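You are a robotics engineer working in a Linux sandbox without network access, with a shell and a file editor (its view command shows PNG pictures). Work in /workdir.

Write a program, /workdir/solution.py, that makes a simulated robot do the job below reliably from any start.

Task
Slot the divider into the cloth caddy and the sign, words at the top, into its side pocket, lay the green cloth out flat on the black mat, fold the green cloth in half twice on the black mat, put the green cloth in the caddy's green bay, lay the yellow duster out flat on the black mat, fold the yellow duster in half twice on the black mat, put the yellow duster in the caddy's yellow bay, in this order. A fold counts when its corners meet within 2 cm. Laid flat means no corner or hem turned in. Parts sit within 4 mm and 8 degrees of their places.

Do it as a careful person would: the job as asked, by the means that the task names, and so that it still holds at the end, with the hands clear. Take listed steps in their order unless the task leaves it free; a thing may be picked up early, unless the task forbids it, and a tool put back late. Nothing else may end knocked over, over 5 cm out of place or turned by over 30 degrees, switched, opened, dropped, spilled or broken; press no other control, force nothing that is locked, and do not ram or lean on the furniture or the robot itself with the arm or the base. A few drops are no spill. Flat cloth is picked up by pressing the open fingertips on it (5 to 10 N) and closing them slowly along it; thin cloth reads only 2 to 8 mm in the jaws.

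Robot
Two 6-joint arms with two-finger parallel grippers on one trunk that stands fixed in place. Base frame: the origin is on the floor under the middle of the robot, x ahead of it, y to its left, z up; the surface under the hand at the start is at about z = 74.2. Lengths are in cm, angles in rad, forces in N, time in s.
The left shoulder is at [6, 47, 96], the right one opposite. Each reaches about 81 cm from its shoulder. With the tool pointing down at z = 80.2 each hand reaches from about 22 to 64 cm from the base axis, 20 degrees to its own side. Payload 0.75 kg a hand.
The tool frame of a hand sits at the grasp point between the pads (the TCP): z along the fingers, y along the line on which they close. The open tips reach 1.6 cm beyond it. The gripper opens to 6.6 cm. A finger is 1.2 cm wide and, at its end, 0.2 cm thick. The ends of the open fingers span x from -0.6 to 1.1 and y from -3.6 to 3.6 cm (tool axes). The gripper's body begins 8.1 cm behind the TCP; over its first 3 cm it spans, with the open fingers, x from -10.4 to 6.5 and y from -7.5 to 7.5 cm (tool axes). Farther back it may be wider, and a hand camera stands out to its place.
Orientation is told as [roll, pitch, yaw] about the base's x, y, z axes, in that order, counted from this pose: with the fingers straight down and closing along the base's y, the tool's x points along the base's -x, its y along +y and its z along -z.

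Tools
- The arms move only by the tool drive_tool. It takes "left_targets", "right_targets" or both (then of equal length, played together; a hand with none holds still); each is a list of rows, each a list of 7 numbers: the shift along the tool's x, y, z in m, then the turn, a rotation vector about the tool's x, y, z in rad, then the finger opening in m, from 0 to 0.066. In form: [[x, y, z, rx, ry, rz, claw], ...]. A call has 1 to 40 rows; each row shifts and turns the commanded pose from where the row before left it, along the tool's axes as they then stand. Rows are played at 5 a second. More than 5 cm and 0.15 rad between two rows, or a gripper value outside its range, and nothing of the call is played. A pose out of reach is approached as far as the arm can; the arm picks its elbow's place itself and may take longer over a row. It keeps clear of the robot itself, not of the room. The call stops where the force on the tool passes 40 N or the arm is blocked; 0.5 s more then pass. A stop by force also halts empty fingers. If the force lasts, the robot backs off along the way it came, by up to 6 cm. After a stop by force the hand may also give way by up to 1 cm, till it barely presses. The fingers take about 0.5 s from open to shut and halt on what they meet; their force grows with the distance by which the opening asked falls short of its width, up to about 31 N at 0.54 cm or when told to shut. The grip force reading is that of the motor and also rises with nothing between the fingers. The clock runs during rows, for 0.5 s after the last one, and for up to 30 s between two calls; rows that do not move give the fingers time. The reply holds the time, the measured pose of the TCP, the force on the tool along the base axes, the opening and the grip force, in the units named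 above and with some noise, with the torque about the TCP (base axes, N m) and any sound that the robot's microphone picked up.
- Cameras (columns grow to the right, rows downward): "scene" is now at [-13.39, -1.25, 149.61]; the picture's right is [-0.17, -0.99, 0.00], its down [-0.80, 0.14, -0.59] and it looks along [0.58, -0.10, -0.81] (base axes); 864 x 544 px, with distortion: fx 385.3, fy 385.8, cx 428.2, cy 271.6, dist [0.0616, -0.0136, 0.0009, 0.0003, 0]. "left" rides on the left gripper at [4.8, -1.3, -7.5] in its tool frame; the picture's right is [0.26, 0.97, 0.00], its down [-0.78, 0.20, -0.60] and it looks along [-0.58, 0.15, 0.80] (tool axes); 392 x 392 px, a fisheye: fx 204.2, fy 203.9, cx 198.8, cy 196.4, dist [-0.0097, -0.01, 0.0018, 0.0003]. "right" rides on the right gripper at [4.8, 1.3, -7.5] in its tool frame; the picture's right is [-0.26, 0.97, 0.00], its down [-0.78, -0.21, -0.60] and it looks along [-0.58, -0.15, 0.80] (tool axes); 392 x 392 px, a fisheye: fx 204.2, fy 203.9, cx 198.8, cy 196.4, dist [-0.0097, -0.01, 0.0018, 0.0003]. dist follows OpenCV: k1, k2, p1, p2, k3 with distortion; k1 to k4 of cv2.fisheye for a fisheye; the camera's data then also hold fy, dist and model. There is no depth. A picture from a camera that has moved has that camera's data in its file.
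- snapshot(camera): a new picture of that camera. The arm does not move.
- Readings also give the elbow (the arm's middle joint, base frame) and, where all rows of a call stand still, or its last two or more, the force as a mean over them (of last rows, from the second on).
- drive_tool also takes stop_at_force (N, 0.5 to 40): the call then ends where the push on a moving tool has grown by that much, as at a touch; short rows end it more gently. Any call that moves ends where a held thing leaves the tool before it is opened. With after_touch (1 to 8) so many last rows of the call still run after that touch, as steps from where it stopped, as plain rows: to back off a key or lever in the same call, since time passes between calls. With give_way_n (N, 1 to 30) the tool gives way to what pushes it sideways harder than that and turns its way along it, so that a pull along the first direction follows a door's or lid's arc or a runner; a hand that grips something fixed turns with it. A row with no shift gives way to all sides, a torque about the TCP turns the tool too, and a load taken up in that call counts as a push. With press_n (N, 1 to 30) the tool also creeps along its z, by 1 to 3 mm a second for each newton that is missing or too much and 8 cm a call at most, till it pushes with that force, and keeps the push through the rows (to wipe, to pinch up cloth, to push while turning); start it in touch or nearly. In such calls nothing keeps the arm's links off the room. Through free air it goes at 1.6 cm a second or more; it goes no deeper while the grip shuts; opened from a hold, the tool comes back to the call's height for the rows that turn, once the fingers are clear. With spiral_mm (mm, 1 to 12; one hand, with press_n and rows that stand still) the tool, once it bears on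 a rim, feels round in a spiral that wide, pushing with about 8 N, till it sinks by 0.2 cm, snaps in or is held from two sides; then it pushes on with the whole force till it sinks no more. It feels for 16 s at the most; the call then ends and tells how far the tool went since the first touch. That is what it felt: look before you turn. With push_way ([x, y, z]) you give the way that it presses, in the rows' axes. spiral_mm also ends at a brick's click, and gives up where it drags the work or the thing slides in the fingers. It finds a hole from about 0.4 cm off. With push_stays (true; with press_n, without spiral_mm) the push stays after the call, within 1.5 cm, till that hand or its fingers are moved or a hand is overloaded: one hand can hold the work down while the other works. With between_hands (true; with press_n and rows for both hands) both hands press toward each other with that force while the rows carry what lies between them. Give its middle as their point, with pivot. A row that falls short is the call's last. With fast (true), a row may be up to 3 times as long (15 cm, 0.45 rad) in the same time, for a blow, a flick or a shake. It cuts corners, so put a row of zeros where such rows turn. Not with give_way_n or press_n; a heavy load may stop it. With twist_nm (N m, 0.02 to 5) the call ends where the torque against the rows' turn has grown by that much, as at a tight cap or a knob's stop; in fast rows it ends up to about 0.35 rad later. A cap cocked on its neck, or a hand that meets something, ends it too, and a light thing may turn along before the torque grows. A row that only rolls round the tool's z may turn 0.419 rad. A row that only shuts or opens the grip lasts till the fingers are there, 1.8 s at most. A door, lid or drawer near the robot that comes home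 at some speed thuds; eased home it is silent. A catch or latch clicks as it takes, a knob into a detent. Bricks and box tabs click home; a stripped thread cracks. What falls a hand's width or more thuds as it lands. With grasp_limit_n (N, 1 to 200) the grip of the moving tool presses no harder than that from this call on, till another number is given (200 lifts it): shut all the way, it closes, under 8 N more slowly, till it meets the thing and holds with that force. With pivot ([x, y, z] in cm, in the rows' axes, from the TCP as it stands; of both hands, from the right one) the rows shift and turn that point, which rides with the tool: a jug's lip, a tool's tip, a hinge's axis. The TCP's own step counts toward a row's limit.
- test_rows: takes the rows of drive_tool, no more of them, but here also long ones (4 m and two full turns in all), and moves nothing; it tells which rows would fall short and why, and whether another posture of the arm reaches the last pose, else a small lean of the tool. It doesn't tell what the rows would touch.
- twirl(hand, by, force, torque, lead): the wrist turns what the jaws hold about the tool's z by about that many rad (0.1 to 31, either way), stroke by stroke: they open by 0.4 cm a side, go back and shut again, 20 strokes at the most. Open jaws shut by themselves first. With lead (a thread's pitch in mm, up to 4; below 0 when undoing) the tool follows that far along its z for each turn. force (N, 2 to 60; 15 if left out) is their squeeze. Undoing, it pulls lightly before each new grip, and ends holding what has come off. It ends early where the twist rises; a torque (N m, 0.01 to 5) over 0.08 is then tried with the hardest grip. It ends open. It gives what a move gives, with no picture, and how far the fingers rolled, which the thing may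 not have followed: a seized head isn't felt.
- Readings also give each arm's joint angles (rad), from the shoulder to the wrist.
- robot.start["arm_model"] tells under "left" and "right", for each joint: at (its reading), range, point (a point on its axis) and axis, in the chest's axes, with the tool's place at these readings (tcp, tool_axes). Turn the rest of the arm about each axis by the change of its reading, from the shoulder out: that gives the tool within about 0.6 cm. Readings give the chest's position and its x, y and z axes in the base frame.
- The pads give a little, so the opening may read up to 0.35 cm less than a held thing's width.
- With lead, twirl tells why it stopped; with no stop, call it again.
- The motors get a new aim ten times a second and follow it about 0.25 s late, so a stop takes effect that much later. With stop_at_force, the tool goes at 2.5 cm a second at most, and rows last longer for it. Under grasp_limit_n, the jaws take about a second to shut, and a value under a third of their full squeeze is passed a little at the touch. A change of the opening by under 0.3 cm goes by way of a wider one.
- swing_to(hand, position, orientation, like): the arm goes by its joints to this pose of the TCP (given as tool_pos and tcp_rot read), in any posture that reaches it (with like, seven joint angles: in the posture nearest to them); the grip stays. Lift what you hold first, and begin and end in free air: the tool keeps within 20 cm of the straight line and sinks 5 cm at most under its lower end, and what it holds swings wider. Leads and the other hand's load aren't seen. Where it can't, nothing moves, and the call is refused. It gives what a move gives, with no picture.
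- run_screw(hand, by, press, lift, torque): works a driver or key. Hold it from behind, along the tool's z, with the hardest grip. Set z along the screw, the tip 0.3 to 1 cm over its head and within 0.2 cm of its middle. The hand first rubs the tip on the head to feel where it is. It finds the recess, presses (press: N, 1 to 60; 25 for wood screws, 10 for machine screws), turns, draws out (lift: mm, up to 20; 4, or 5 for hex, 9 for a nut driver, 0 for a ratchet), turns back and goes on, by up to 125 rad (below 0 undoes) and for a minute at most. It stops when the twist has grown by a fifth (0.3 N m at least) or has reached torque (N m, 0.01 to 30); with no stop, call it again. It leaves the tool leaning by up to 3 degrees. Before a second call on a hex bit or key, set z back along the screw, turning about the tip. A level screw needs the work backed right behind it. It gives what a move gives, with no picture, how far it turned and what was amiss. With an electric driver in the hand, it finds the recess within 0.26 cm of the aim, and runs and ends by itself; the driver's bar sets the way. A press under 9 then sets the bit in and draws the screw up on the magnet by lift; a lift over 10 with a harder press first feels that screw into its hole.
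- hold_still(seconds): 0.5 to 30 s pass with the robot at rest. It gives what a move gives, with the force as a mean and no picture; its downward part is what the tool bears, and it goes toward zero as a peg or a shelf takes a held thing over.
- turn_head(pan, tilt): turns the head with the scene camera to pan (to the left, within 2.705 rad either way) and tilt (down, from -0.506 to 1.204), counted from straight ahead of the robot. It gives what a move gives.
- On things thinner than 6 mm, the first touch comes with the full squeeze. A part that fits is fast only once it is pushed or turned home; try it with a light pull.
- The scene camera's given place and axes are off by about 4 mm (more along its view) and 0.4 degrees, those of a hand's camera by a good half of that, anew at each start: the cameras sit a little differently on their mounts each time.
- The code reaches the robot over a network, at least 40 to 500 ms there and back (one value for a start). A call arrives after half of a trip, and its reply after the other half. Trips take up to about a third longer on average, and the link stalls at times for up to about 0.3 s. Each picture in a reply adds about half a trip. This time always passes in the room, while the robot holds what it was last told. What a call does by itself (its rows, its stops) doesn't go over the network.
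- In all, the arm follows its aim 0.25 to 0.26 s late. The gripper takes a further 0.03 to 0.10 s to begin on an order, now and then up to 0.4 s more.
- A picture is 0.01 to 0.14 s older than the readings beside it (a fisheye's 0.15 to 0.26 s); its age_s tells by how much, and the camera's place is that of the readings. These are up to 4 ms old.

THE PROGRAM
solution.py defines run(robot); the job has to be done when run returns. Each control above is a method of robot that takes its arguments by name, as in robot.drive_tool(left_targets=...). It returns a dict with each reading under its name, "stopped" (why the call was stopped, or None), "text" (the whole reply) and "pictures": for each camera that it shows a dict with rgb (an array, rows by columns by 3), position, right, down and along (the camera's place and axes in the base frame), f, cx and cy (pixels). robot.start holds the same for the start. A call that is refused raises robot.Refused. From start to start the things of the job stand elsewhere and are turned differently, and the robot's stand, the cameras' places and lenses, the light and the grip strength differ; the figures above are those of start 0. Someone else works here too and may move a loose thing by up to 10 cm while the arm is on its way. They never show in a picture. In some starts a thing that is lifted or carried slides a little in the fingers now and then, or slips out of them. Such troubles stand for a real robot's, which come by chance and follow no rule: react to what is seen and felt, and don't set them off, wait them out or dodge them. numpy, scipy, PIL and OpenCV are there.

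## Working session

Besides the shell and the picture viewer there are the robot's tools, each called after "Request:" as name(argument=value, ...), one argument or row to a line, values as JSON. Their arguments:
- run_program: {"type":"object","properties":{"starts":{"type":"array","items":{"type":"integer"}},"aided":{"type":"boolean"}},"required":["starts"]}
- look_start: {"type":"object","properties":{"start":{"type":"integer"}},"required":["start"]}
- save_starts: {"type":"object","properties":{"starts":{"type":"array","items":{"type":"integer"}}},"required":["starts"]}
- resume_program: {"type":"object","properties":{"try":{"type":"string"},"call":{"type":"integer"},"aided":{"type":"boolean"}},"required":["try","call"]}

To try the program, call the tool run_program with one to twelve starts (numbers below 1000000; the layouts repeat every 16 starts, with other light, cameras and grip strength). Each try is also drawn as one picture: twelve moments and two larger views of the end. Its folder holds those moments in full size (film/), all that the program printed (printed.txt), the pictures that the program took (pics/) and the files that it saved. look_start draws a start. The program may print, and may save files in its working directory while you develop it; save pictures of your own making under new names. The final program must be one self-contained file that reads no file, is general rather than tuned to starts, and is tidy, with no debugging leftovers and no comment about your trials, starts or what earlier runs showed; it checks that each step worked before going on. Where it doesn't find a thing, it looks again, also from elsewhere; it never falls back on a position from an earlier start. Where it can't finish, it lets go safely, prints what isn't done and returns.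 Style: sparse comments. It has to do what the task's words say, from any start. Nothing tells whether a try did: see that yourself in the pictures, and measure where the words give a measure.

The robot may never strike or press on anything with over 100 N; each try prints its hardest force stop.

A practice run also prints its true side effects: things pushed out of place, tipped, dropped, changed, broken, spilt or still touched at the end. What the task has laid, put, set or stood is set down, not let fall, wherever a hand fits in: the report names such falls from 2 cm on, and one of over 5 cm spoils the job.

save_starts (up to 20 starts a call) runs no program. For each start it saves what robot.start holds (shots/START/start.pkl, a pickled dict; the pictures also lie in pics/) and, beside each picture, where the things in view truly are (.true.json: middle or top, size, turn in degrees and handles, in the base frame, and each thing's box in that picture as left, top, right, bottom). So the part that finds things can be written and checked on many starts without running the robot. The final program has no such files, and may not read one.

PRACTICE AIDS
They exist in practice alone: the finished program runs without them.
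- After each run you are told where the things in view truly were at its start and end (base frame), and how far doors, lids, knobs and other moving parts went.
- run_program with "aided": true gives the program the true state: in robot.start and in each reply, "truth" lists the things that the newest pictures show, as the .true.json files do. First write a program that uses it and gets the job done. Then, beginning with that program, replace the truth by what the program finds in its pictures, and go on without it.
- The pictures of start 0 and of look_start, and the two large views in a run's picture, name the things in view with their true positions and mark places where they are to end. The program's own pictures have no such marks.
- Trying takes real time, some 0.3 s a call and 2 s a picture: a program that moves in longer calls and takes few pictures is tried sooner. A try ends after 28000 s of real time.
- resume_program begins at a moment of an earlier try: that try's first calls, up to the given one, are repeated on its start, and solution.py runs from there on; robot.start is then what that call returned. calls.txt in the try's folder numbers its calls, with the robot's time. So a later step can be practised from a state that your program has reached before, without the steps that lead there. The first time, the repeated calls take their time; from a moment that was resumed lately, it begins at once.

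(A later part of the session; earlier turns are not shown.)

```bash
cd /workdir; cat src/h_spread.py src/i_fold.py
```

```text
class Spreader:
    """Opens a cloth out: what trails when it is drawn over the mat is always one of its corners or hems."""

    def __init__(self, hands, colour, side, thickness):
        self.hands, self.world, self.rig = hands, hands.world, hands.rig
        self.colour, self.side, self.thickness = colour, side, thickness
        mat = self.world.mat.pos
        self.near = mat[0] - MAT_SIZE[0] / 2 + 2.0
        self.middle = mat[1] + np.clip(-mat[1], -1.5, 1.5)
        self.rng = np.random.default_rng(0)
        self.doubtful, self.stale, self.crosswise, self.open_corner = [], 0, False, None

    def square(self, outline, tolerance):
        """The four corners, anticlockwise from the near right one, if the cloth is spread out on the mat."""
        box = cv2.boxPoints(cv2.minAreaRect(outline.points.astype(np.float32)))
        box = np.array(sorted(box, key=lambda p: angle_of(p - outline.centre)), float)
        sides = np.linalg.norm(box - np.roll(box, 1, 0), axis=1)
        short = -outline.inside(box)
        P('   square', round(outline.area / self.side ** 2, 3), sides[:2], short, self.world.on_mat(outline))
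        flat = outline.area > (1 - 0.035 * tolerance) * self.side ** 2 and np.abs(sides - self.side).max() < tolerance and short.max() < tolerance
        return box if flat and self.world.on_mat(outline) else None

    @staticmethod
    def bulge(outline, a, b):
        return np.abs((outline.between(a, b) - a.xy) @ left_of(unit(b.xy - a.xy))).max()

    def hems(self, outline):
        """Pairs of corners that seem to be the ends of one hem, the likeliest first."""
        found = []
        for a, b in product(outline.corners, repeat=2):
            length = norm(a.xy - b.xy) / self.side
            if 0.72 < length < 1.07 and len(outline.between(a, b)) * outline.plan.step < 1.25 * length * self.side:
                nearness = left_of(unit(b.xy - a.xy))[0]
                score = a.quality + b.quality + 0.2 * abs(nearness) - 3 * max(0.97 - length, 0) - 0.15 * self.bulge(outline, a, b)
                score -= 0.5 * sum(norm(c.xy - xy) < 6 for c in (a, b) for xy in self.doubtful)
                if score > 0.3 and (nearness > -0.5 or not self.hands.held):
                    found.append((score + self.rng.uniform(0, 0.1), a, b))
        return sorted(found, key=lambda f: -f[0])

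    def hem_pinches(self, outline):
        hands, rig = self.hands, self.rig
        held, hands.held, pair = hands.held, {}, None
        for score, a, b in self.hems(outline)[:3]:
            P('   hem', round(score, 2), a.xy, b.xy)
            left, right = (a, b) if a.xy[1] > b.xy[1] else (b, a)
            pair = pair or hands.together(hands.edge_pinches(rig.left, outline, left, left is a),
                                          hands.edge_pinches(rig.right, outline, right, right is a))
        hands.held = held
        return pair

    def tip_pinch(self, arm, outline, depth, partner=None):
        """A pinch at the corner that lies farthest by the measure depth."""
        farthest = max((depth(c.xy) for c in outline.corners), default=0)
        found = []
        for corner in outline.corners:
            # seen from the head, raised folds look like corners on the far side
            hidden = max(-corner.inward @ unit(corner.xy), 0) * (outline.area < 0.4 * self.side ** 2 and partner is None)
            cost = 0.4 * (farthest - depth(corner.xy)) - corner.sharpness + hidden + self.rng.uniform(0, 0.2)
            # held exactly on its diagonal, a cloth hides one free corner under the other
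            opposite = partner is not None and norm(corner.xy - partner) > self.side + 6.5
            for ahead in (True, False) if cost < 2 else ():
                options = {"offsets": (5.0, 6.0, 4.0)} if opposite else {}
                for pinch in self.hands.edge_pinches(arm, outline, corner, ahead, **options)[:1]:
                    towards = 0 if partner is None else pinch.along @ unit(partner - pinch.point)
                    found.append((cost + 0.6 * pinch.cost - 0.5 * towards, pinch))
        return min(found, key=lambda f: f[0])[1] if found else None

    def take_one_layer(self, pinches, outline):
        """Where an edge pinch has caught several layers, a light one farther in takes only the top one."""
        hands, again = self.hands, []
        hands.take(pinches, outline, self.colour)
        for p in pinches:
            pose = p.pose.shifted(-2.2 * p.outer * unit(at(p.pose.axes[:, 1], 0.0)) + at(p.along, 0.0) * 1.5)
            if p.arm.width > 0.18 + 1.3 * self.thickness and p.arm.reaches(pose) and hands.room(p.arm, pose) > 0.8:
                again.append(Pinch(p.arm, pose, p.point, 0.0, p.along))
                again[-1].outer, again[-1].offset, again[-1].bite = p.outer, p.offset + 1.5, 5.7
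        if again:
            hands.let_go(*(p.arm for p in again))
            hands.take(again, outline, self.colour, 8.0)

    def any_pinch(self, outline):
        """A pinch somewhere on the cloth, for when no corner can be had."""
        hands, plan = self.hands, outline.plan
        spots = plan.xy[outline.field > min(2.5, 0.6 * outline.field.max())]
        for spot in spots[self.rng.permutation(len(spots))[:25]]:
            for arm, yaw in product(self.rig.arms, (0.0, np.pi / 2)):
                pinches = hands.ridge_pinches(arm, at(spot, SURFACE + 0.9), heading(self.world.caddy.yaw + yaw), 0.0, 5.5)
                if pinches and spot[0] > self.world.edge + 3:
                    return pinches[0]
        raise Mishap("the cloth is out of reach")

    def trail(self, arm):
        """One hand lets the cloth hang free and draws it out along the table."""
        hands, here, x = self.hands, arm.goal, self.near + 7.5
        top = self.side * 1.41
        if arm is self.rig.left:
            first, way = max(self.world.mat.pos[1] - 12, -12), ((0, top), (14, top - 14), (28, 12), (38, 4), (44, 2))
        else:
            first, way = self.world.mat.pos[1] + 10, ((-6, top), (0, top - 10), (-8, 14), (-16, 4), (-19, 2))
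        tips = [np.array([x, first + y, SURFACE + z]) for y, z in way]
        tips = [at(here.tip + share * (tips[0] - here.tip), SURFACE + z) for share, z in ((0.1, 16), (0.5, top - 5))] + tips
        path = [arm.reaching(tips[0], here.facing)]
        path += [arm.reaching(tip, -arm.side * max(abs(arm.bearing(tip)), 0.9), 0.15) for tip in tips[1:]]
        hands.carry({arm: path[:3]}, 20, rest=4)
        hands.carry({arm: path[3:]}, 20)
        self.crosswise = False
        if arm is self.rig.right:
            hands.let_go(arm)

    def spread(self):
        """Both hands let the cloth hang free, pull it taut and draw it onto the mat."""
        hands, arms = self.hands, self.rig.arms
        span = norm(arms[0].goal.tip - arms[1].goal.tip) - 0.3
        hang = np.array([self.near + 6, self.middle, SURFACE + self.side + 3])
        facings = hands.hang(hang, span)
        while span < 1.41 * self.side - 2:
            span += 2.0
            hands.both([hands.pair(hang, span, facings)], 8, rest=1)
            P('   span', round(span, 1), round(hands.span(), 1))
            if span - hands.span() > 0.8:
                break
        span = hands.span() - 0.6
        is_hem = abs(span + sum(p.offset for p in hands.held.values()) - self.side) < 3
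        length = np.interp(span, [self.side - 2, 1.41 * self.side - 5], [self.side - 1.5, 0.75 * self.side])
        # a pinched hem stays turned in unless it leads the way
        leading = np.array([hands.held[arm].outer * arm.goal.axes[0, 1] for arm in arms])
        towards = is_hem and (leading < 0).all()
        if towards:
            end = self.near + 1.5
            way = [(end + x, SURFACE + z, cant) for x, z, cant in (
                (length + 4, length + 2, -1), (length - 1, length - 2, -1), (0.6 * length, 0.58 * length, -1),
                (0.3 * length, 0.22 * length, -0.6), (3, 2.5, 0), (0, 1.2, 0))]
        else:
            end = self.near + length + 0.8
            way = [(x, z, cant * (x < end - 5)) for x, z, cant in hands.over_edge(length, end, 1.2)]
        middle = self.middle - is_hem * (hands.held[arms[0]].offset - hands.held[arms[1]].offset) / 2
        while middle < self.middle + 8 and hands.room(arms[1], hands.pair(at([end, middle], SURFACE), span, facings)[1].opened(4.5)) < 1.0:
            middle += 0.5
        pairs = [hands.pair(np.array([x, middle, z]), span, facings, cant=0.3 * cant) for x, z, cant in way]
        P('   spread', round(span, 1), 'hem', is_hem, 'leading', leading, 'middle', middle)
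        hands.both(pairs[:1], 15, rest=3)
        hands.both(pairs[1:], [20] * (len(pairs) - 2) + [10])
        self.doubtful = [arm.goal.tip[:2] for arm, lead in zip(arms, leading) if (lead < 0) != towards]
        self.crosswise = not is_hem
        if is_hem:
            hands.let_go(*arms)

    def strokes(self, arm, corner, centre):
        """Ways of stroking out over a corner, the best first."""
        for skew in (0.0, 0.3, -0.3, 0.55, -0.55):
            outward = heading(angle_of(corner - centre) + skew)
            start = corner + 1.9 * unit(centre - corner) - 3.0 * outward
            found = []
            for p in self.hands.ridge_pinches(arm, at(start, SURFACE), left_of(outward), 0.0, 0.6):
                end, p.along = p.pose.shifted(at(2.8 * outward, 0.0), 6.2), outward
                if self.hands.room(arm, end) > 0.5 and arm.reaches(end):
                    found.append(p)
            if found:
                break
        return found

    def smooth(self, outline, corners):
        for pair in (corners[[3, 0]], corners[[2, 1]]):
            options = [self.strokes(arm, corner, corners.mean(0)) for arm, corner in zip(self.rig.arms, pair)]
            pinches = self.hands.together(*options) or [found[0] for found in options if found][:1]
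            P('   smooth', [len(found) for found in options], len(pinches))
            if pinches:
                self.hands.stroke(pinches, outline, self.colour)

    def open_further(self, outline):
        hands, rig, held = self.hands, self.rig, list(self.hands.held)
        share, hint, self.open_corner = outline.area / self.side ** 2, self.open_corner, None
        self.stale = 0 if share > 0.8 else self.stale
        pinches = self.hem_pinches(outline) if share > 0.48 and len(held) != 1 and self.stale < 2 else None
        if pinches:
            self.stale += 1
            hands.let_go(*held)
            self.take_one_layer(pinches, outline)
            return self.spread()
        if held:
            keeper = min(held[::-1], key=lambda arm: hands.held[arm].offset > 3.5 or not hands.held[arm].outer)
            hold = keeper.goal.tip[:2]
            hands.let_go(*(arm for arm in held if arm is not keeper))
            pinch = self.tip_pinch(rig.other(keeper), outline, (lambda xy: -xy[0]) if self.crosswise else lambda xy: norm(xy - hold), hold)
            if pinch is None or norm(pinch.point - hold) < 14 or len(hands.missed) > 1:
                return hands.let_go(keeper)
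            self.take_one_layer([pinch], outline) if self.crosswise else hands.take([pinch], outline, self.colour)
            return self.spread()
        self.stale = 0
        pinch = len(hands.missed) < 3 and self.tip_pinch(rig.left, outline, lambda xy: 0.0 if hint is None else -norm(xy - hint))
        if pinch and (hint is not None or share > 0.4):
            self.take_one_layer([pinch], outline)
        else:
            pinch = pinch or self.any_pinch(outline)
            hands.take([pinch], outline, self.colour)
        return self.trail(pinch.arm)

    def carry_on(self):
        """After a mishap: a corner that is still held is kept for the next step."""
        hands = self.hands
        try:
            hands.lift_free()
            if len(hands.held) == 1:
                arm, = hands.held
                if arm.goal.tip[2] > SURFACE + 5:
                    hands.stand_by()
                    self.trail(arm)
                return
        except Mishap:
            pass
        hands.recover()

    def lay_flat(self, suits, looks=20):
        """Gives the outline and the corners of the flat cloth, once they suit what follows."""
        hands, smoothed = self.hands, False
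        for tries in range(looks):
            try:
                outline = hands.look(self.colour)
                corners = None if hands.held else self.square(outline, 1.5 if smoothed else 2.2)
                if corners is None or not suits(corners):
                    smoothed = False
                    self.open_further(outline)
                elif smoothed:
                    return outline, corners
                else:
                    measure(TOP[0], 'flat0', outline); P('M   doubtful', self.doubtful)
                    self.smooth(outline, corners)
                    smoothed = True
            except Mishap as mishap:
                P('M   mishap', ROBOT[0].n, str(mishap)[:60])
                self.carry_on()
        raise Trouble("it could not be laid out flat")


class Folder:
    """Folds by pinching along the middle: the halves hang together and are drawn down onto the mat."""

    def __init__(self, spreader):
        self.spreader, self.hands, self.world, self.rig = spreader, spreader.hands, spreader.world, spreader.rig
        self.colour, self.side, self.thickness = spreader.colour, spreader.side, spreader.thickness
        self.spine = heading(0.0)

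    def box(self, outline):
        """The outline's four corners, anticlockwise, beginning with the two that end the last fold's spine."""
        points = cv2.boxPoints(cv2.minAreaRect(outline.points.astype(np.float32)))
        points = sorted(points, key=lambda p: wrap(angle_of(p - outline.centre) - angle_of(self.spine) - np.pi / 2))
        corners = [outline.corner_near(p, 2.0) for p in points]
        return np.array([p if c is None else c.xy for p, c in zip(points, corners)])

    def release(self, arms, opening=2.4):
        """Opens the hands without moving the finger under the spine, and draws them back along the fingers."""
        paths = {}
        for arm in arms:
            here = arm.goal
            opened = here.shifted(here.axes[:, 1] * np.sign(here.axes[2, 1]) * opening / 2, opening)
            paths[arm] = [opened, opened.shifted(-3 * here.axes[:, 2]), opened.shifted(-4 * here.axes[:, 2] + 3 * UP, opening + 1.5)]
        self.hands.held.clear()
        self.hands.insist(paths, 8, grip_speed=4)

    def middle_pinches(self, corners, inset=2.2):
        near_right, far_right, far_left, near_left = corners
        # the half that ends on top comes out a little longer
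        share = 0.5 - 1.5 * self.thickness / self.side
        left, right = near_left + share * (far_left - near_left), near_right + share * (far_right - near_right)
        along = unit(left - right)
        return self.hands.together(*(self.hands.ridge_pinches(arm, at(end - arm.side * inset * along, SURFACE), -arm.side * along, 16)
                                     for arm, end in zip(self.rig.arms, (left, right))))

    def fold_once(self, outline, corners):
        hands, spreader, length = self.hands, self.spreader, self.side / 2 - 1.5
        pinches = self.middle_pinches(corners)
        span = norm(pinches[0].pose.tip - pinches[1].pose.tip) - 0.3
        hands.take(pinches, outline, self.colour, exact=True)
        DBG_note(self, 'nip1')
        facings = hands.hang(np.array([spreader.near + 6, spreader.middle, SURFACE + length + 3]), span)
        way = hands.over_edge(length, spreader.near + length + 0.8, 1.3)
        mat = self.world.mat.pos[1]
        middle = np.clip(4.5 * np.sign(mat), mat - 3, mat + 3)
        pairs = [hands.pair(np.array([x, middle, z]), span, facings, cant=0.45 * cant) for x, z, cant in way]
        hands.both(pairs[:1], 12, rest=3)
        hands.both(pairs[1:], 10, rest=1)
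        DBG_note(self, 'laid1')
        self.release(self.rig.arms)
        self.spine = heading(0.0)

    def lift(self, arm, height):
        here = arm.goal
        return [arm.reaching(at(here.tip, SURFACE + z), here.facing, 0.1, grip=0.0) for z in (6, height)]

    def cross_pinches(self, outline):
        """Two ridges across the halved cloth, so close together that the near hand leans over the far one's camera."""
        hands, corners = self.hands, self.box(outline)
        hem, along = corners[2:].mean(0), unit(left_of(corners[3] - corners[2]))
        along *= np.sign(along[0])
        depth, found = np.median(outline.between_rims(hem, along), 0), []
        for arm in self.rig.arms:
            line = hem - arm.side * (X.bias or 1.2 * self.thickness) * left_of(along)
            near, far = (at(line + x * along, SURFACE + self.thickness) for x in (depth[0] + X.inset, depth[1] - 2.3))
            near = hands.ridge_pinches(arm, near, along, 16, X.opening, (0.45, 0.55, 0.63), [0])
            far = hands.ridge_pinches(self.rig.other(arm), far, along, 16, X.opening, (0.07, 0.0, -0.08, -0.16, -0.24), [0])
            found += [pair for pair in [hands.together(near, far, 2.7)] if pair]
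        if not found:
            raise Mishap("the cloth is out of reach")
        return min(found, key=lambda pair: pair[0].cost)

    def fold_again(self, outline):
        hands, length = self.hands, self.side / 2 - 1.5
        near, far = pinches = self.cross_pinches(outline)
        hands.hover({near.arm: near.pose.shifted(at(-2.9 * near.along, HOVER)), far.arm: far.pose.raised(HOVER)})
        hands.take(pinches, outline, self.colour, X.force, True)
        DBG_note(self, 'nip2'); P('M   lifted', [p.arm.width for p in pinches])
        start = level((near.pose.tip + far.pose.tip) / 2, near.pose.tip[2], angle_of(near.along))
        holds, yaw = {p.arm: start.inverse() @ p.pose for p in pinches}, -near.arm.side * np.pi / 2

        def carried(frames):
            return {arm: [(frame @ hold).opened(0.0) for frame in frames] for arm, hold in holds.items()}

        way = hands.over_edge(length, self.spreader.near + length + 1.0, 1.3 + 2 * self.thickness)
        for cant, y in product((0.45, 0.35, 0.25, 0.15, 0.0), (-4, -2, 0, 2, 4)):
            frames = [Pose([x, y, z], turn([0, share * (cant if x > 35 else 0.45), 0]) @ turn(UP * yaw)) for x, z, share in way]
            if all(arm.reaches(*path[-2:], slack=0.3) and hands.room(arm, path[-1]) > 1 for arm, path in carried(frames).items()):
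                break
        P('   bar', cant, y)
        lifted = start.raised(length + 3 - self.thickness)
        turning = [level(start.pos + share ** 2 * (frames[0].pos - start.pos), lifted.pos[2], start.yaw + share * (yaw - start.yaw))
                   for share in (0.2, 0.4, 0.6, 0.8)]
        hands.carry(carried([lifted, *turning, frames[0]]), 12, rest=3)
        DBG_note(self, 'hang2'); P('M   hung', [p.arm.width for p in pinches])
        hands.carry(carried(frames[1:]), 10, rest=1)
        DBG_note(self, 'laid2')
        self.release(self.rig.arms)
        self.spine = heading(0.0)

    def take_spine(self, outline, arm, ):
        """One fingertip comes down on the spine while the other slides in under it."""
        hands, corners = self.hands, self.box(outline)
        middle, along = corners[:2].mean(0), unit(corners[1] - corners[0])
        inward, bite, opening = left_of(along), X.bite, X.bite + 1.6
        for cant in (0.38, 0.28, 0.18):
            tip = at(middle + inward * (bite - opening / 2 * np.cos(cant)), SURFACE + opening / 2 * np.sin(cant) + 0.1)
            options = [option for yaw in (angle_of(along), angle_of(-along))
                       for option in islice(hands.fitting(arm, tip, yaw, opening, cant_towards(inward, yaw, cant)), 1)]
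            if options:
                break
        else:
            raise Mishap("the cloth is out of reach")
        pinch = Pinch(arm, min(options, key=lambda o: o[0])[1], middle, 12)
        hands.reach_for([pinch], outline, self.colour, False)
        DBG_shot(self, arm, 're1')
        start = pinch.pose.raised(-0.4)
        closed = start.shifted(at(inward * np.cos(cant), -np.sin(cant)) * opening / 2, 0.0)
        stopped = self.rig.move({arm: closed}, 4, grip_speed=2.5, rest=2)
        DBG_shot(self, arm, 're2')
        hands.grasped([pinch], stopped)
        return np.sign(inward @ left_of(heading(pinch.pose.facing)))

    def stow(self, outline):
        """Draws the cloth by its spine over the caddy's rim into the bay."""
        hands, arm, length = self.hands, self.rig.right, self.side / 2 - 1
        side = self.take_spine(outline, arm)
        bay = self.world.bay(self.colour)
        facing, height = bay.yaw + (side < 0) * np.pi, 1.3 + 2 * self.thickness
        path = [arm.reaching(bay @ [0, y, z], facing, 0.1, side * cant, 0.0) for y, z, cant in (
            (13.5, length + 2.5, 0.2), (12, length + 1, 0.3), (5, 0.75 * length, 0.3), (-2.5, 5, 0.3), (-6.1, height + 0.5, 0.25), (-6.1, height, 0.25))]
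        hands.carry({arm: self.lift(arm, length + 3) + path[:1]}, 12, rest=3)
        DBG_note(self, 'hang3')
        P('   room', [round(hands.room(arm, p), 1) for p in path])
        hands.carry({arm: path[1:]}, 8, rest=1)
        DBG_note(self, 'laid3')
        self.release([arm])
```

```bash
cd /workdir; cat dev/dbg.py dev/p_x.py dev/p_h.py dev/p_r.py dev/q.sh dev/r.sh dev/s.sh
```

```text
import pickle, time, os, json
np.set_printoptions(precision=2, suppress=True, linewidth=170, legacy='1.25')
def P(*a):
    with open('log.txt','a') as f: print(*a, file=f)
class _Counting:
    def __init__(self,robot): self._r=robot; self.n=0; self.truth={}; self.start=robot.start; self.Refused=robot.Refused; self.time=robot.start.get('time',0)
    def __getattr__(self,name):
        f=getattr(self._r,name)
        def g(**k):
            self.n+=1
            r=f(**k)
            self.time=r.get('time',self.time)
            for t in r.get('truth') or []: self.truth[t['name']]=t
            return r
        return g
ROBOT=[None]; VERBOSE=False
def guarded(fn):
    def run(robot):
        import traceback
        ROBOT[0]=_Counting(robot)
        try: fn(ROBOT[0])
        except Exception: P(traceback.format_exc()); print('CRASH')
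    return run
class _Pk(pickle.Pickler):
    def persistent_id(self,o):
        if isinstance(o,type) and globals().get(o.__name__) is o: return 'C'+o.__name__
        if o is ROBOT[0]: return 'R'
class _Un(pickle.Unpickler):
    def persistent_load(self,p): return ROBOT[0] if p=='R' else globals()[p[1:]]
def checkpoint(w,tag=''):
    n=ROBOT[0].n
    w.rig.reply={k:v for k,v in w.rig.reply.items() if k!='pictures'}
    with open(f'ck{n}.pkl','wb') as f: _Pk(f).dump((w,n,ROBOT[0].truth))
    if tag: P('CHECKPOINT',n,tag,'t',ROBOT[0].time)
def restore():
    run,n=open('/workdir/dev/resume.txt').read().split()
    w,n,ROBOT[0].truth=_Un(open(f'/workdir/runs/{run}/ck{n}.pkl','rb')).load()
    ROBOT[0].n=n
    return w
def T(name):
    t=ROBOT[0].truth.get({GREEN:'green cloth',YELLOW:'yellow duster'}.get(name,name))
    return t
def corners(name):
    t=T(name); return None if t is None else np.array(t['own_corners'])
_cu=World.close_up
def close_up(self,arm,*a,**k):
    v=_cu(self,arm,*a,**k); VERBOSE and P('   close_up',ROBOT[0].n,arm.name,v.fitted,v.surprise[:3],np.degrees(v.surprise[3:])); return v
World.close_up=close_up
_k=[0]
def save(name,im):
    _k[0]+=1; cv2.imwrite(f'd{ROBOT[0].n:03d}_{_k[0]:02d}_{name}.png',np.ascontiguousarray(im[:,:,::-1]))
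def dots(im,px,c=(255,0,255),r=1):
    for q in np.reshape(px,(-1,2)):
        if abs(q).max()<5000: cv2.circle(im,(int(round(q[0])),int(round(q[1]))),r,c,-1)
    return im
_play=Rig.play
def play(self,paths,*a,**k):
    r=_play(self,paths,*a,**k)
    x=[l for l in self.reply['text'].split('\n') if not l.startswith(('left_','right_','chest','head','time','stops so')) and 'joints allow' not in l and "row's line" not in l]
    if x: P('   !',ROBOT[0].n,self.reply['time'],x)
    return r
Rig.play=play
if 'Fitter' in globals():
    _ih=Fitter.in_hand
    def in_hand(self,arm,plate,held):
        h,v=_ih(self,arm,plate,held)
        if h is not None:
            P('   in_hand',h.pos,held.twist_to(h)*[1,1,1,57,57,57],arm.width)
            pose=v.tool@h; save('held',dots(v.rgb.copy(),v.project(pose@plate.edges(pose,v.pos).points)))
        else: P('   LOST',arm.width)
        return h,v
    Fitter.in_hand=in_hand
WALL=time.time()
_ov=World.overview
def overview(self):
    self.last=_ov(self); return self.last
World.overview=overview
def my_corners(w,c):
    t=T(c); m=T('black mat')
    if t is None or m is None: return None
    return np.array(t['own_corners'])+at(w.mat.pos[:2]-np.array(m['top'])[:2],0.0)
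def DBG_look(h,colour,o,tag='look'):
    w=h.world; v=w.last; t=T(colour)
    P('LOOK',ROBOT[0].n,'t',ROBOT[0].time,'wall',round(time.time()-WALL),'held',[a.name for a in h.held],'area',o and round(o.area/28**2,2),t and (t['lies_open'],t['own_corners']))
    if o is None: return
    P('    ',[(tuple(np.round(q.xy,1).tolist()),round(np.degrees(q.angle)),round(q.quality,2)) for q in o.corners])
    sub=Plan(o.centre-23,o.centre+23,46/320); im=sample(v.rgb,v.project(at(sub.xy,SURFACE))).copy()
    for q in o.corners: cv2.circle(im,tuple(int(x) for x in sub.cell(q.xy)[::-1]),int(3+6*q.quality),(255,0,0),1)
    c=my_corners(w,colour)
    if c is not None: dots(im,sub.cell(c)[:,::-1],r=2)
    save(tag,im[::-1,::-1]); keep(v,c,colour,tag)
    w.last=None; checkpoint(TOP[0])
TOP=[None]
def keep(v,c,colour,tag):
    with open(f'h{ROBOT[0].n:03d}_{tag}.pkl','wb') as f: pickle.dump(({k:x for k,x in v.__dict__.items() if k!='tool'},c,colour),f)
def DBG_aim(view,point,o,shift):
    im=view.rgb.copy(); dots(im,view.project(at(o.points[::2]+shift,o.z)),r=0)
    dots(im,view.project(at(point+shift,SURFACE)),(255,0,0),3)
    save('aim',im[:320,36:356])
def DBG_shot(f,arm,tag):
    v=f.world.view(arm.name); save(tag,v.rgb[:320,36:356][::-1,::-1]); keep(v,my_corners(f.world,f.colour),f.colour,tag+arm.name)
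def record(f,tag,**k):
    c=my_corners(f.world,f.colour)
    d=dict(tag=tag,n=ROBOT[0].n,t=ROBOT[0].time,colour='gy'[f.colour==YELLOW],c=None if c is None else np.round(c,2).tolist(),tips=[np.round(a.pose.tip,2).tolist() for a in f.rig.arms],w=[a.width for a in f.rig.arms],**k)
    with open('rec.jsonl','a') as g: print(json.dumps(d),file=g)
def DBG_note(f,tag):
    w=f.world; v=w.overview(); c=my_corners(w,f.colour); w.last=None
    im=v.rgb.copy()
    if c is not None: dots(im,v.project(c))
    save(tag,im[130:450,290:610]); record(f,tag)
def DBG_hand(sp,arm,tag):
    v=sp.world.close_up(arm,learn=False); keep(v,my_corners(sp.world,sp.colour),sp.colour,tag+arm.name)
    save(tag,v.rgb[:320,36:356][::-1,::-1])
START=int(re.findall(r'start(\d+)',os.getcwd()+'start0')[0])
class X: force=24; opening=6.4; inset=1.3; bite=3.2; twice=0; slack=0.4; bias=0.0; limit=0; rows=0; iron=11
Pose.push=0.0
def variant():
    q=open('/workdir/dev/queue.txt').read().split('\n'); open('/workdir/dev/queue.txt','w').write('\n'.join(q[1:]))
    open('/workdir/dev/resume.txt','w').write(' '.join(q[0].split()[:2]))
    for kv in q[0].split()[2:]: k,v=kv.split('='); setattr(X,k,eval(v))
    P('M VARIANT',q[0])
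def measure(f,tag,o=None):
    c=my_corners(f.world,f.colour); t=T(f.colour)
    if c is None: return
    box=None if o is None else np.round(sorted(cv2.minAreaRect(o.points.astype(np.float32))[1]),1)
    if tag[:4]=='flat': r='open %.2f sides %s z %s'%(t['lies_open'],np.round([norm(c[k]-c[k-1]) for k in range(4)],1),np.round(c[:,2]-74.2,1))
    elif tag=='f1':
        pairs=min((((0,1),(2,3)),((0,3),(1,2))),key=lambda p:sum(norm(c[a]-c[b]) for a,b in p))
        pairs=sorted([sorted([c[a],c[b]],key=lambda q:q[2]) for a,b in pairs],key=lambda p:-p[0][1])
        r='WORST %.1f '%max(norm(a-b) for a,b in pairs)+' '.join(str(np.round(b-a,1)) for a,b in pairs)
    else:
        d=c[np.argsort(c[:,2])]
        r='XY %.1f 3d %.1f '%(max(norm((a-b)[:2]) for a in c for b in c),max(norm(a-b) for a in c for b in c))+' '.join(str(np.round(q-d[0],1)) for q in d[1:])
    ref=f.world.mat.pos if tag!='stow' else f.world.bay(f.colour).pos
    P('M','gy'[f.colour==YELLOW],tag,ROBOT[0].n,'t%d'%ROBOT[0].time,r,'box',box,'at',np.round((c.mean(0)-ref)[:2],1))
    record(f,tag,box=None if box is None else box.tolist(),spine=f.spine.tolist())
def peek(f,o,tag):
    h=f.hands; a=h.rig.right; yaw=0.9
    xy=o.centre if o is not None else f.world.bay(f.colour).pos[:2]
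    h.hover({a:a.reaching(at(xy-5*heading(yaw),SURFACE+9),yaw,-0.1,0,6.6)})
    DBG_hand(f,a,'peek'+tag)
def cloth(h,colour,f=None,stage=0,attempts=2,looks=9):
    if f is None: f=Folder(Spreader(h,colour,28.0,0.3 if colour==GREEN else 0.15))
    sp=f.spreader; TOP[0]=f
    for attempt in range(attempts):
        try:
            if stage<1:
                o,c=sp.lay_flat(f.middle_pinches,looks); measure(f,'flat',o)
                f.fold_once(o,c)
            if stage<2:
                o=h.look(colour,0.15+f.thickness); measure(f,'f1',o)
                f.fold_again(o)
            o=h.look(colour,0.15+2*f.thickness); measure(f,'f2',o); peek(f,o,'f2')
            f.stow(o)
            peek(f,None,'stow'); h.rig.park(); DBG_note(f,'end'); measure(f,'stow'); f.world.overview(); keep(f.world.last,my_corners(f.world,colour),colour,'endlook'); return True
        except Mishap as m:
            P('M MISHAP',ROBOT[0].n,m); h.recover(); stage=0
@guarded
def run(robot):
    rig=Rig(robot); w=World(rig); rig.park(); w.survey(); w.calibrate(); f=Fitter(w); f.place(f.divider); f.place(f.sign)
    h=Hands(w)
    if cloth(h,GREEN): cloth(h,YELLOW)
@guarded
def run(robot):
    rig=Rig(robot); w=World(rig); rig.park(); w.survey(); w.calibrate(); f=Fitter(w); f.place(f.divider); f.place(f.sign)
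    cloth(Hands(w),(GREEN,YELLOW)[START%2],attempts=1)
@guarded
def run(robot):
    variant(); f=restore(); TOP[0]=f; h=f.hands; colour=f.colour
    o=h.look(colour,0.15+f.thickness); measure(f,'f1',o)
    f.fold_again(o)
    o=h.look(colour,0.15+2*f.thickness); measure(f,'f2',o); peek(f,o,'f2')
    f.stow(o)
    peek(f,None,'stow'); h.rig.park(); DBG_note(f,'end'); measure(f,'stow')
cd /workdir; date; for r in $(ls runs | tail -$1); do echo == $r; grep '^M \|Error\|^   !\|locate\|touch\|pinched\|Mishap' runs/$r/log.txt | sed 's/  */ /g'| cut -c1-200; grep -h 'hang2\|hang3' runs/$r/rec.jsonl | cut -c1-230; done; python dev/m.py $(ls runs | tail -$1 | paste -sd,) "${2:-d*peek*.png}" ${3:-4} ${4:-1.2}
cd /workdir; N=${1:-$(ls runs | tail -1 | cut -c1-3)}
for r in runs/${N}_*; do echo "== ${r#runs/} seat-tries $(grep -c SEAT $r/log.txt) looks $(grep -c ^LOOK $r/log.txt) alerts $(grep -c '^   !' $r/log.txt)"; grep "^M \|Error\|Trouble:" $r/log.txt | sed 's/^M //; s/  */ /g; s/\[ /[/g; s/ \]/]/g' | cut -c1-170; done
cd /workdir; date; R=$(ls runs | tail -1); grep -v '^     \[' runs/$R/log.txt | cut -c1-200; python dev/m.py $R 'd*.png' ${1:-6} ${2:-0.8}
```

```bash
cd /workdir; cat src/d_world.py; cat src/a_geom.py
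```

```text
MAT_SIZE = (39.0, 37.0)
TRAY_SIZE = (37.64, 18.64, 4.0)
TRAY_FLOOR = 0.2
BAY_OFFSET = {GREEN: -9.6, YELLOW: 9.62}
LABEL_SIZE = (3.96, 10.97)
POCKET, POCKET_SIZE = np.array([0, -10.31, 1.4]), (5.76, 2.0, 2.8)
FINGER = ((1.9, -0.9, 0.9, 0.5), (-2.5, -1.3, 1.5, 2.6), (-3.5, -1.5, 2.3, 4.5), (-6, -2.2, 2.3, 5), (-9, -2.5, 2.0, 5))


class Trouble(Exception):
    pass


def blobs(mask, least):
    """Connected regions of at least so many pixels, largest first."""
    count, labels, stats, _ = cv2.connectedComponentsWithStats(mask.astype(np.uint8), connectivity=4)
    order = 1 + np.argsort(-stats[1:, cv2.CC_STAT_AREA])
    return [labels == k for k in order[:12] if stats[k, cv2.CC_STAT_AREA] >= least]


def disc(radius):
    return cv2.getStructuringElement(cv2.MORPH_ELLIPSE, (2 * int(radius) + 1,) * 2)


def morph(mask, operation, radius):
    return cv2.morphologyEx(mask.astype(np.uint8), operation, disc(radius)) > 0


def finger_mask(view, tool, width):
    mask = np.zeros(view.rgb.shape[:2], np.uint8)
    for side in (-1, 1):
        rings = np.array([[[x, side * (width / 2 + y), z] for x, y in ((x0, -0.15), (x1, -0.15), (x1, y1), (x0, y1))]
                          for z, x0, x1, y1 in FINGER])
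        for a, b in zip(rings, rings[1:]):
            for t in np.arange(4) / 4:
                corners = np.vstack([a + (b - a) * t, a + (b - a) * (t + 0.25)])
                cv2.fillConvexPoly(mask, cv2.convexHull(view.project(tool @ corners).astype(np.int32)), 1)
    rows, columns = np.indices(mask.shape)
    return (mask > 0) | (np.hypot(columns - view.centre[0], rows - view.centre[1]) > view.focal[0]) | (
        rows > view.centre[1] + 0.75 * view.focal[1])


class Plan:
    """A top-down grid over the table."""

    def __init__(self, low, high, step):
        self.low, self.step = np.array(low, float), step
        self.xy = np.stack(np.meshgrid(*(np.arange(a, b, step) for a, b in zip(low, high)), indexing="ij"), -1)

    def classes(self, view, z):
        pixels = view.project(at(self.xy, z)).astype(np.float32)
        return cv2.remap(view.classes, pixels, None, cv2.INTER_NEAREST, borderMode=cv2.BORDER_CONSTANT)

    def cell(self, xy):
        return (np.asarray(xy)[..., :2] - self.low) / self.step

    def value(self, grid, xy, outside=0.0):
        return sample(grid.astype(np.float32), self.cell(xy)[..., ::-1], outside)

    def fill(self, polygon):
        mask = np.zeros(self.xy.shape[:2], np.uint8)
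        cv2.fillPoly(mask, [np.round(self.cell(polygon)[:, ::-1] * 8).astype(np.int32)], 1, shift=3)
        return mask > 0

    def distance(self, mask):
        return cv2.distanceTransform((~mask).astype(np.uint8), cv2.DIST_L2, 5) * self.step


def rectangle(pose, size, margin=0.0):
    return (pose @ at(np.array([[-1, -1], [1, -1], [1, 1], [-1, 1]]) * (np.array(size[:2]) / 2 + margin), 0.0))[:, :2]


def box_distance(points, pose, size):
    beyond = np.abs(pose.inverse() @ points) - np.asarray(size) / 2
    return float((np.linalg.norm(np.maximum(beyond, 0), axis=-1) + np.minimum(beyond.max(-1), 0)).min())


def planar(pose, x):
    return pose.twisted(np.r_[x[0], x[1], 0, 0, 0, x[2]])


def mat_edges():
    return Edges.rectangle(np.zeros(3), MAT_SIZE, DARK, TABLE, 0.7)


def caddy_edges(eye):
    labels = [Edges.rectangle([x, 0, 0.26], LABEL_SIZE, colour, WHITE, 0.5) for colour, x in BAY_OFFSET.items()]
    return Edges(Edges.silhouette(np.array([0, 0, 1.82]), TRAY_SIZE, eye, WHITE, TABLE | DARK, 0.6, foot=0.05),
                 Edges.silhouette(POCKET, POCKET_SIZE, eye, WHITE, TABLE, 0.4, foot=0.05), *labels)


class World:
    """Cameras and the things that stay: table, mat and caddy."""

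    def __init__(self, rig):
        self.rig, self.robot = rig, rig.robot
        self.plan = Plan((12, -85), (92, 85), 0.25)
        self.balance = {}
        self.head_error = np.zeros(6)
        self.mat = self.caddy = self.table = self.edge = self.gaze = None
        self.fitted = []

    def view(self, camera):
        view = View(self.robot.snapshot(camera=camera)["pictures"][camera])
        colour = table_colour(view.rgb)
        self.balance[camera] = self.balance.get(camera, TABLE_COLOUR) if colour is None else colour
        view.balance = self.balance[camera]
        view.classes = classify(view.rgb, view.balance)
        return view

    def overview(self):
        view = self.view("scene")
        view.pos, view.axes = view.pos + self.head_error[:3], turn(self.head_error[3:]) @ view.axes
        return view

    def landmarks(self, eye):
        parts = [(mat_edges(), self.mat), (caddy_edges(self.caddy.inverse() @ eye), self.caddy)]
        parts += [(plate.edges(self.caddy @ plate.seat, eye, 0.6), self.caddy @ plate.seat) for plate in self.fitted[:1]]
        return Edges(*(edges.moved(pose.pos, pose.axes) for edges, pose in parts))

    def caddy_gap(self, points):
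        """Clearance of points from the caddy's walls and its pocket."""
        x, y, z = TRAY_SIZE
        walls = [((0, k * (y / 2 - 0.3)), (x, 0.6, z)) for k in (-1, 1)] + [((k * (x / 2 - 0.3), 0), (0.6, y, z)) for k in (-1, 1)]
        gaps = [box_distance(points, self.caddy @ level(xy, 1.8, 0.0), size) for xy, size in walls]
        return min(gaps + [box_distance(points, self.caddy @ Pose(POCKET), POCKET_SIZE)])

    def bay(self, colour):
        return self.caddy @ Pose([BAY_OFFSET[colour], 0, TRAY_FLOOR])

    def on_mat(self, outline):
        return (np.abs(self.mat.inverse() @ at(outline.points, SURFACE))[:, :2] < np.array(MAT_SIZE) / 2).all()

    def glance(self, pan, tilt):
        self.rig.note(self.robot.turn_head(pan=self.gaze[0] + pan, tilt=min(self.gaze[1] + tilt, 1.2)))

    def survey(self):
        for self.gaze in ((0.0, 0.9), (0.0, 1.05), (0.3, 0.85), (-0.3, 0.85)):
            self.glance(0.0, 0.0)
            if self.find_fixtures(self.view("scene")):
                return
        raise Trouble("the mat and the caddy were not found")

    def find_fixtures(self, view):
        plan = self.plan
        classes = plan.classes(view, SURFACE)
        blue = blobs(morph(classes == TABLE, cv2.MORPH_OPEN, 2), 1500)
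        if not blue:
            return False
        top = cv2.boxPoints(cv2.minAreaRect(plan.xy[np.any(blue, 0)].astype(np.float32)))
        self.table = plan.fill(top)
        self.edge = plan.xy[self.table & (np.abs(plan.xy[..., 1]) < 15), 0].min()
        dark = blobs(morph(morph(self.table & (classes == DARK), cv2.MORPH_CLOSE, 2), cv2.MORPH_OPEN, 4), 9000)
        caddy = self.spot_caddy(view)
        if not dark or caddy is None:
            return False
        centre, _, degrees = cv2.minAreaRect(plan.xy[dark[0]].astype(np.float32))
        mat = level(centre, SURFACE, caddy.yaw + wrap(np.radians(degrees) - caddy.yaw, np.pi / 2))
        x, fitted, _ = fit_edges(view, lambda x: mat_edges(), lambda x: lambda p: view.project(planar(mat, x) @ p),
                                 np.zeros(3), [1, 1, 0.05], (8, 4, 2))
        mat, own = planar(mat, x), (mat_edges(), caddy_edges(caddy.inverse() @ view.pos))

        def projector(x):
            # the caddy's points are told from the mat's by their height
            return lambda p: view.project(np.where(p[:, 2:] < -50, planar(mat, x[6:9]) @ (p + 100 * UP), planar(caddy, x[9:]) @ p),
                                          view.pos + x[:3], turn(x[3:6]) @ view.axes)

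        both = Edges(own[0].moved(-100 * UP, np.eye(3)), own[1])
        x, fitted, _ = fit_edges(view, lambda x: both, projector, np.zeros(12),
                                 np.r_[[0.8] * 3, [0.012] * 3, [3, 3, 0.1] * 2], (4, 3, 2, 2))
        self.head_error, self.mat, self.caddy = x[:6], planar(mat, x[6:9]), planar(caddy, x[9:])
        return fitted > 0.5 * len(both.points)

    def spot_caddy(self, view):
        plan = self.plan
        white = blobs(morph(self.table & (plan.classes(view, SURFACE + 2) == WHITE), cv2.MORPH_OPEN, 1), 3000)
        classes = plan.classes(view, SURFACE + TRAY_FLOOR)
        for region in white:
            inside = plan.fill(cv2.convexHull(plan.xy[region].astype(np.float32))[:, 0])
            labels = [blobs(inside & (classes == colour), 200) for colour in (GREEN, YELLOW)]
            if all(labels):
                green, yellow = (plan.xy[found[0]].mean(0) for found in labels)
                return level((green + yellow) / 2, SURFACE, angle_of(yellow - green))
        return None

    def track_caddy(self, view):
        """Follows the caddy in an overview, in case it was moved."""
        edges = caddy_edges(self.caddy.inverse() @ view.pos)
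        best = None
        for guess in (self.caddy, self.spot_caddy(view)):
            if guess is not None:
                x, fitted, _ = fit_edges(view, lambda x: edges, lambda x: lambda p: view.project(planar(guess, x) @ p),
                                         np.zeros(3), [2, 2, 0.1], (8, 4, 2, 2))
                if best is None or fitted > best[0] + 10:
                    best = fitted, planar(guess, x)
        change = self.caddy.twist_to(best[1])
        if best[0] > 70 and (norm(change[:3]) > 0.25 or abs(change[5]) > 0.012):
            self.caddy = best[1]

    def close_up(self, arm, rough=False, learn=True):
        """A picture from a hand, placed by the mat and the caddy where they show."""
        view = self.view(arm.name)
        view.unmasked = view.classes.copy()
        view.classes[finger_mask(view, arm.read, arm.width)] = 0
        mount = arm.read.inverse() @ Pose(view.pos, view.axes)
        basis = arm.error_basis(arm.read)
        expected = basis @ arm.offsets

        def camera(x):
            return arm.read.twisted(x) @ mount

        def projector(x):
            lens = camera(x)
            return lambda p: view.project(p, lens.pos, lens.axes)

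        edges = self.landmarks(camera(expected).pos)
        spread, reaches = ([1.5] * 3 + [0.12] * 3, (32, 20, 12, 6, 3, 2, 2)) if rough else ([1.0] * 3 + [0.04] * 3, (9, 5, 3, 2, 2))
        x, view.fitted, covariance = fit_edges(view, lambda x: edges, projector, expected, spread, reaches)
        view.surprise = x - expected
        plausible = rough or (norm(view.surprise[:3]) < 1.0 and norm(view.surprise[3:]) < 0.05)
        if view.fitted < (90 if rough else 40) or not plausible:
            x, view.fitted = expected, 0
        elif learn and view.fitted >= 90:
            arm.learn(x, covariance / 12)
        lens = camera(x)
        view.pos, view.axes = lens.pos, lens.axes
        view.tool = arm.pose.twisted(x - basis @ arm.offsets)
        return view

    def calibrate(self):
        rig, mat = self.rig, self.mat.pos
        for arm in rig.arms:
            inward = -arm.side * np.pi / 2
            stations = [(mat[0] - 12, 12, 21, 0.6, 0.15), (mat[0] - 12, 13, 14, 1.0, 0.0), (mat[0] + 4, 19, 15, 0.9, 0.3),
                        (mat[0] - 9, 6, 15, 0.55, 0.4), (mat[0] - 10, 16, 16, 0.15, 0.0)]
            seen = 0
            for x, aside, height, facing, lean in stations:
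                pose = Pose([x, mat[1] + arm.side * aside, SURFACE + height], hand_axes(facing * inward, lean), OPEN)
                while not arm.reaches(pose, slack=0.5):
                    pose = pose.shifted(unit(at(arm.shoulder - pose.pos, 0.0)))
                rig.move({arm: pose}, rest=1)
                seen += self.close_up(arm, rough=seen < 3).fitted > 0
            rig.park(arm)
            if seen < 2:
                raise Trouble(f"the {arm.name} hand's camera did not find the mat")
import re
from itertools import islice, product

import cv2
import numpy as np
from scipy import ndimage as ndi
from scipy.optimize import least_squares
from scipy.spatial.transform import Rotation

UP = np.array([0.0, 0.0, 1.0])
POINT_DOWN = np.diag([-1.0, 1.0, -1.0])


def unit(v):
    v = np.asarray(v, float)
    return v / np.maximum(np.linalg.norm(v, axis=-1, keepdims=True), 1e-9)


def norm(v):
    return float(np.linalg.norm(v))


def turn(vector):
    return cv2.Rodrigues(np.asarray(vector, float))[0]


def turn_of(matrix):
    return Rotation.from_matrix(matrix).as_rotvec()


def wrap(angle, period=2 * np.pi):
    return (angle + period / 2) % period - period / 2


def at(xy, z):
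    xy = np.asarray(xy, float)[..., :2]
    return np.concatenate([xy, np.broadcast_to(z, xy.shape[:-1])[..., None]], -1)


def heading(angle):
    return np.array([np.cos(angle), np.sin(angle)])


def angle_of(v):
    return float(np.arctan2(v[1], v[0]))


def left_of(v):
    return np.array([-v[1], v[0]])


class View:
    """A picture with its camera model."""

    def __init__(self, picture):
        self.rgb = np.asarray(picture["rgb"])
        self.pos = np.array(picture["position"], float)
        u, _, vt = np.linalg.svd(np.array([picture[k] for k in ("right", "down", "along")], float).T)
        self.axes = u @ vt
        self.focal = np.array([picture["f"], picture.get("fy", picture["f"])], float)
        self.centre = np.array([picture["cx"], picture["cy"]], float)
        self.dist = np.array(picture["dist"], float)
        self.fisheye = picture["model"] == "fisheye"

    def project(self, points, pos=None, axes=None):
        p = (np.asarray(points, float) - (self.pos if pos is None else pos)) @ (self.axes if axes is None else axes)
        k = self.dist
        if self.fisheye:
            r = np.maximum(np.hypot(p[..., 0], p[..., 1]), 1e-9)
            t = np.arctan2(r, p[..., 2])
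            s = np.minimum(t * t, 3.0)
            xy = p[..., :2] * (t * (1 + s * (k[0] + s * (k[1] + s * (k[2] + s * k[3])))) / r)[..., None]
        else:
            x, y = np.moveaxis(p[..., :2] / np.maximum(p[..., 2:], 1e-3), -1, 0)
            s = np.minimum(x * x + y * y, 3.0)
            g = 1 + s * (k[0] + s * (k[1] + s * k[4]))
            xy = np.stack([x * g + 2 * k[2] * x * y + k[3] * (s + 2 * x * x),
                           y * g + k[2] * (s + 2 * y * y) + 2 * k[3] * x * y], -1)
        return xy * self.focal + self.centre

    def rays(self, pixels):
        pixels = np.asarray(pixels, float)
        xy = (pixels.reshape(-1, 2) - self.centre) / self.focal
        k = self.dist
        if self.fisheye:
            r = np.maximum(np.linalg.norm(xy, axis=1), 1e-9)
            t = r
            for _ in range(5):
                s = t * t
                t = r / (1 + s * (k[0] + s * (k[1] + s * (k[2] + s * k[3]))))
            d = np.c_[xy * (np.sin(t) / r)[:, None], np.cos(t)]
        else:
            d = unit(at(cv2.undistortPoints(xy[:, None], np.eye(3), k)[:, 0], 1.0))
        return (d @ self.axes.T).reshape(pixels.shape[:-1] + (3,))

    def on_plane(self, pixels, z):
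        d = self.rays(pixels)
        return self.pos + d * ((z - self.pos[2]) / np.minimum(d[..., 2], -0.02))[..., None]


def sample(image, pixels, outside=0.0):
    pixels = np.asarray(pixels, np.float32)
    grid = pixels if pixels.ndim == 3 else pixels.reshape(-1, 1, 2)
    out = cv2.remap(image, np.ascontiguousarray(grid), None, cv2.INTER_LINEAR,
                    borderMode=cv2.BORDER_CONSTANT, borderValue=(outside,) * 3)
    return out.reshape(pixels.shape[:-1] + image.shape[2:])
```

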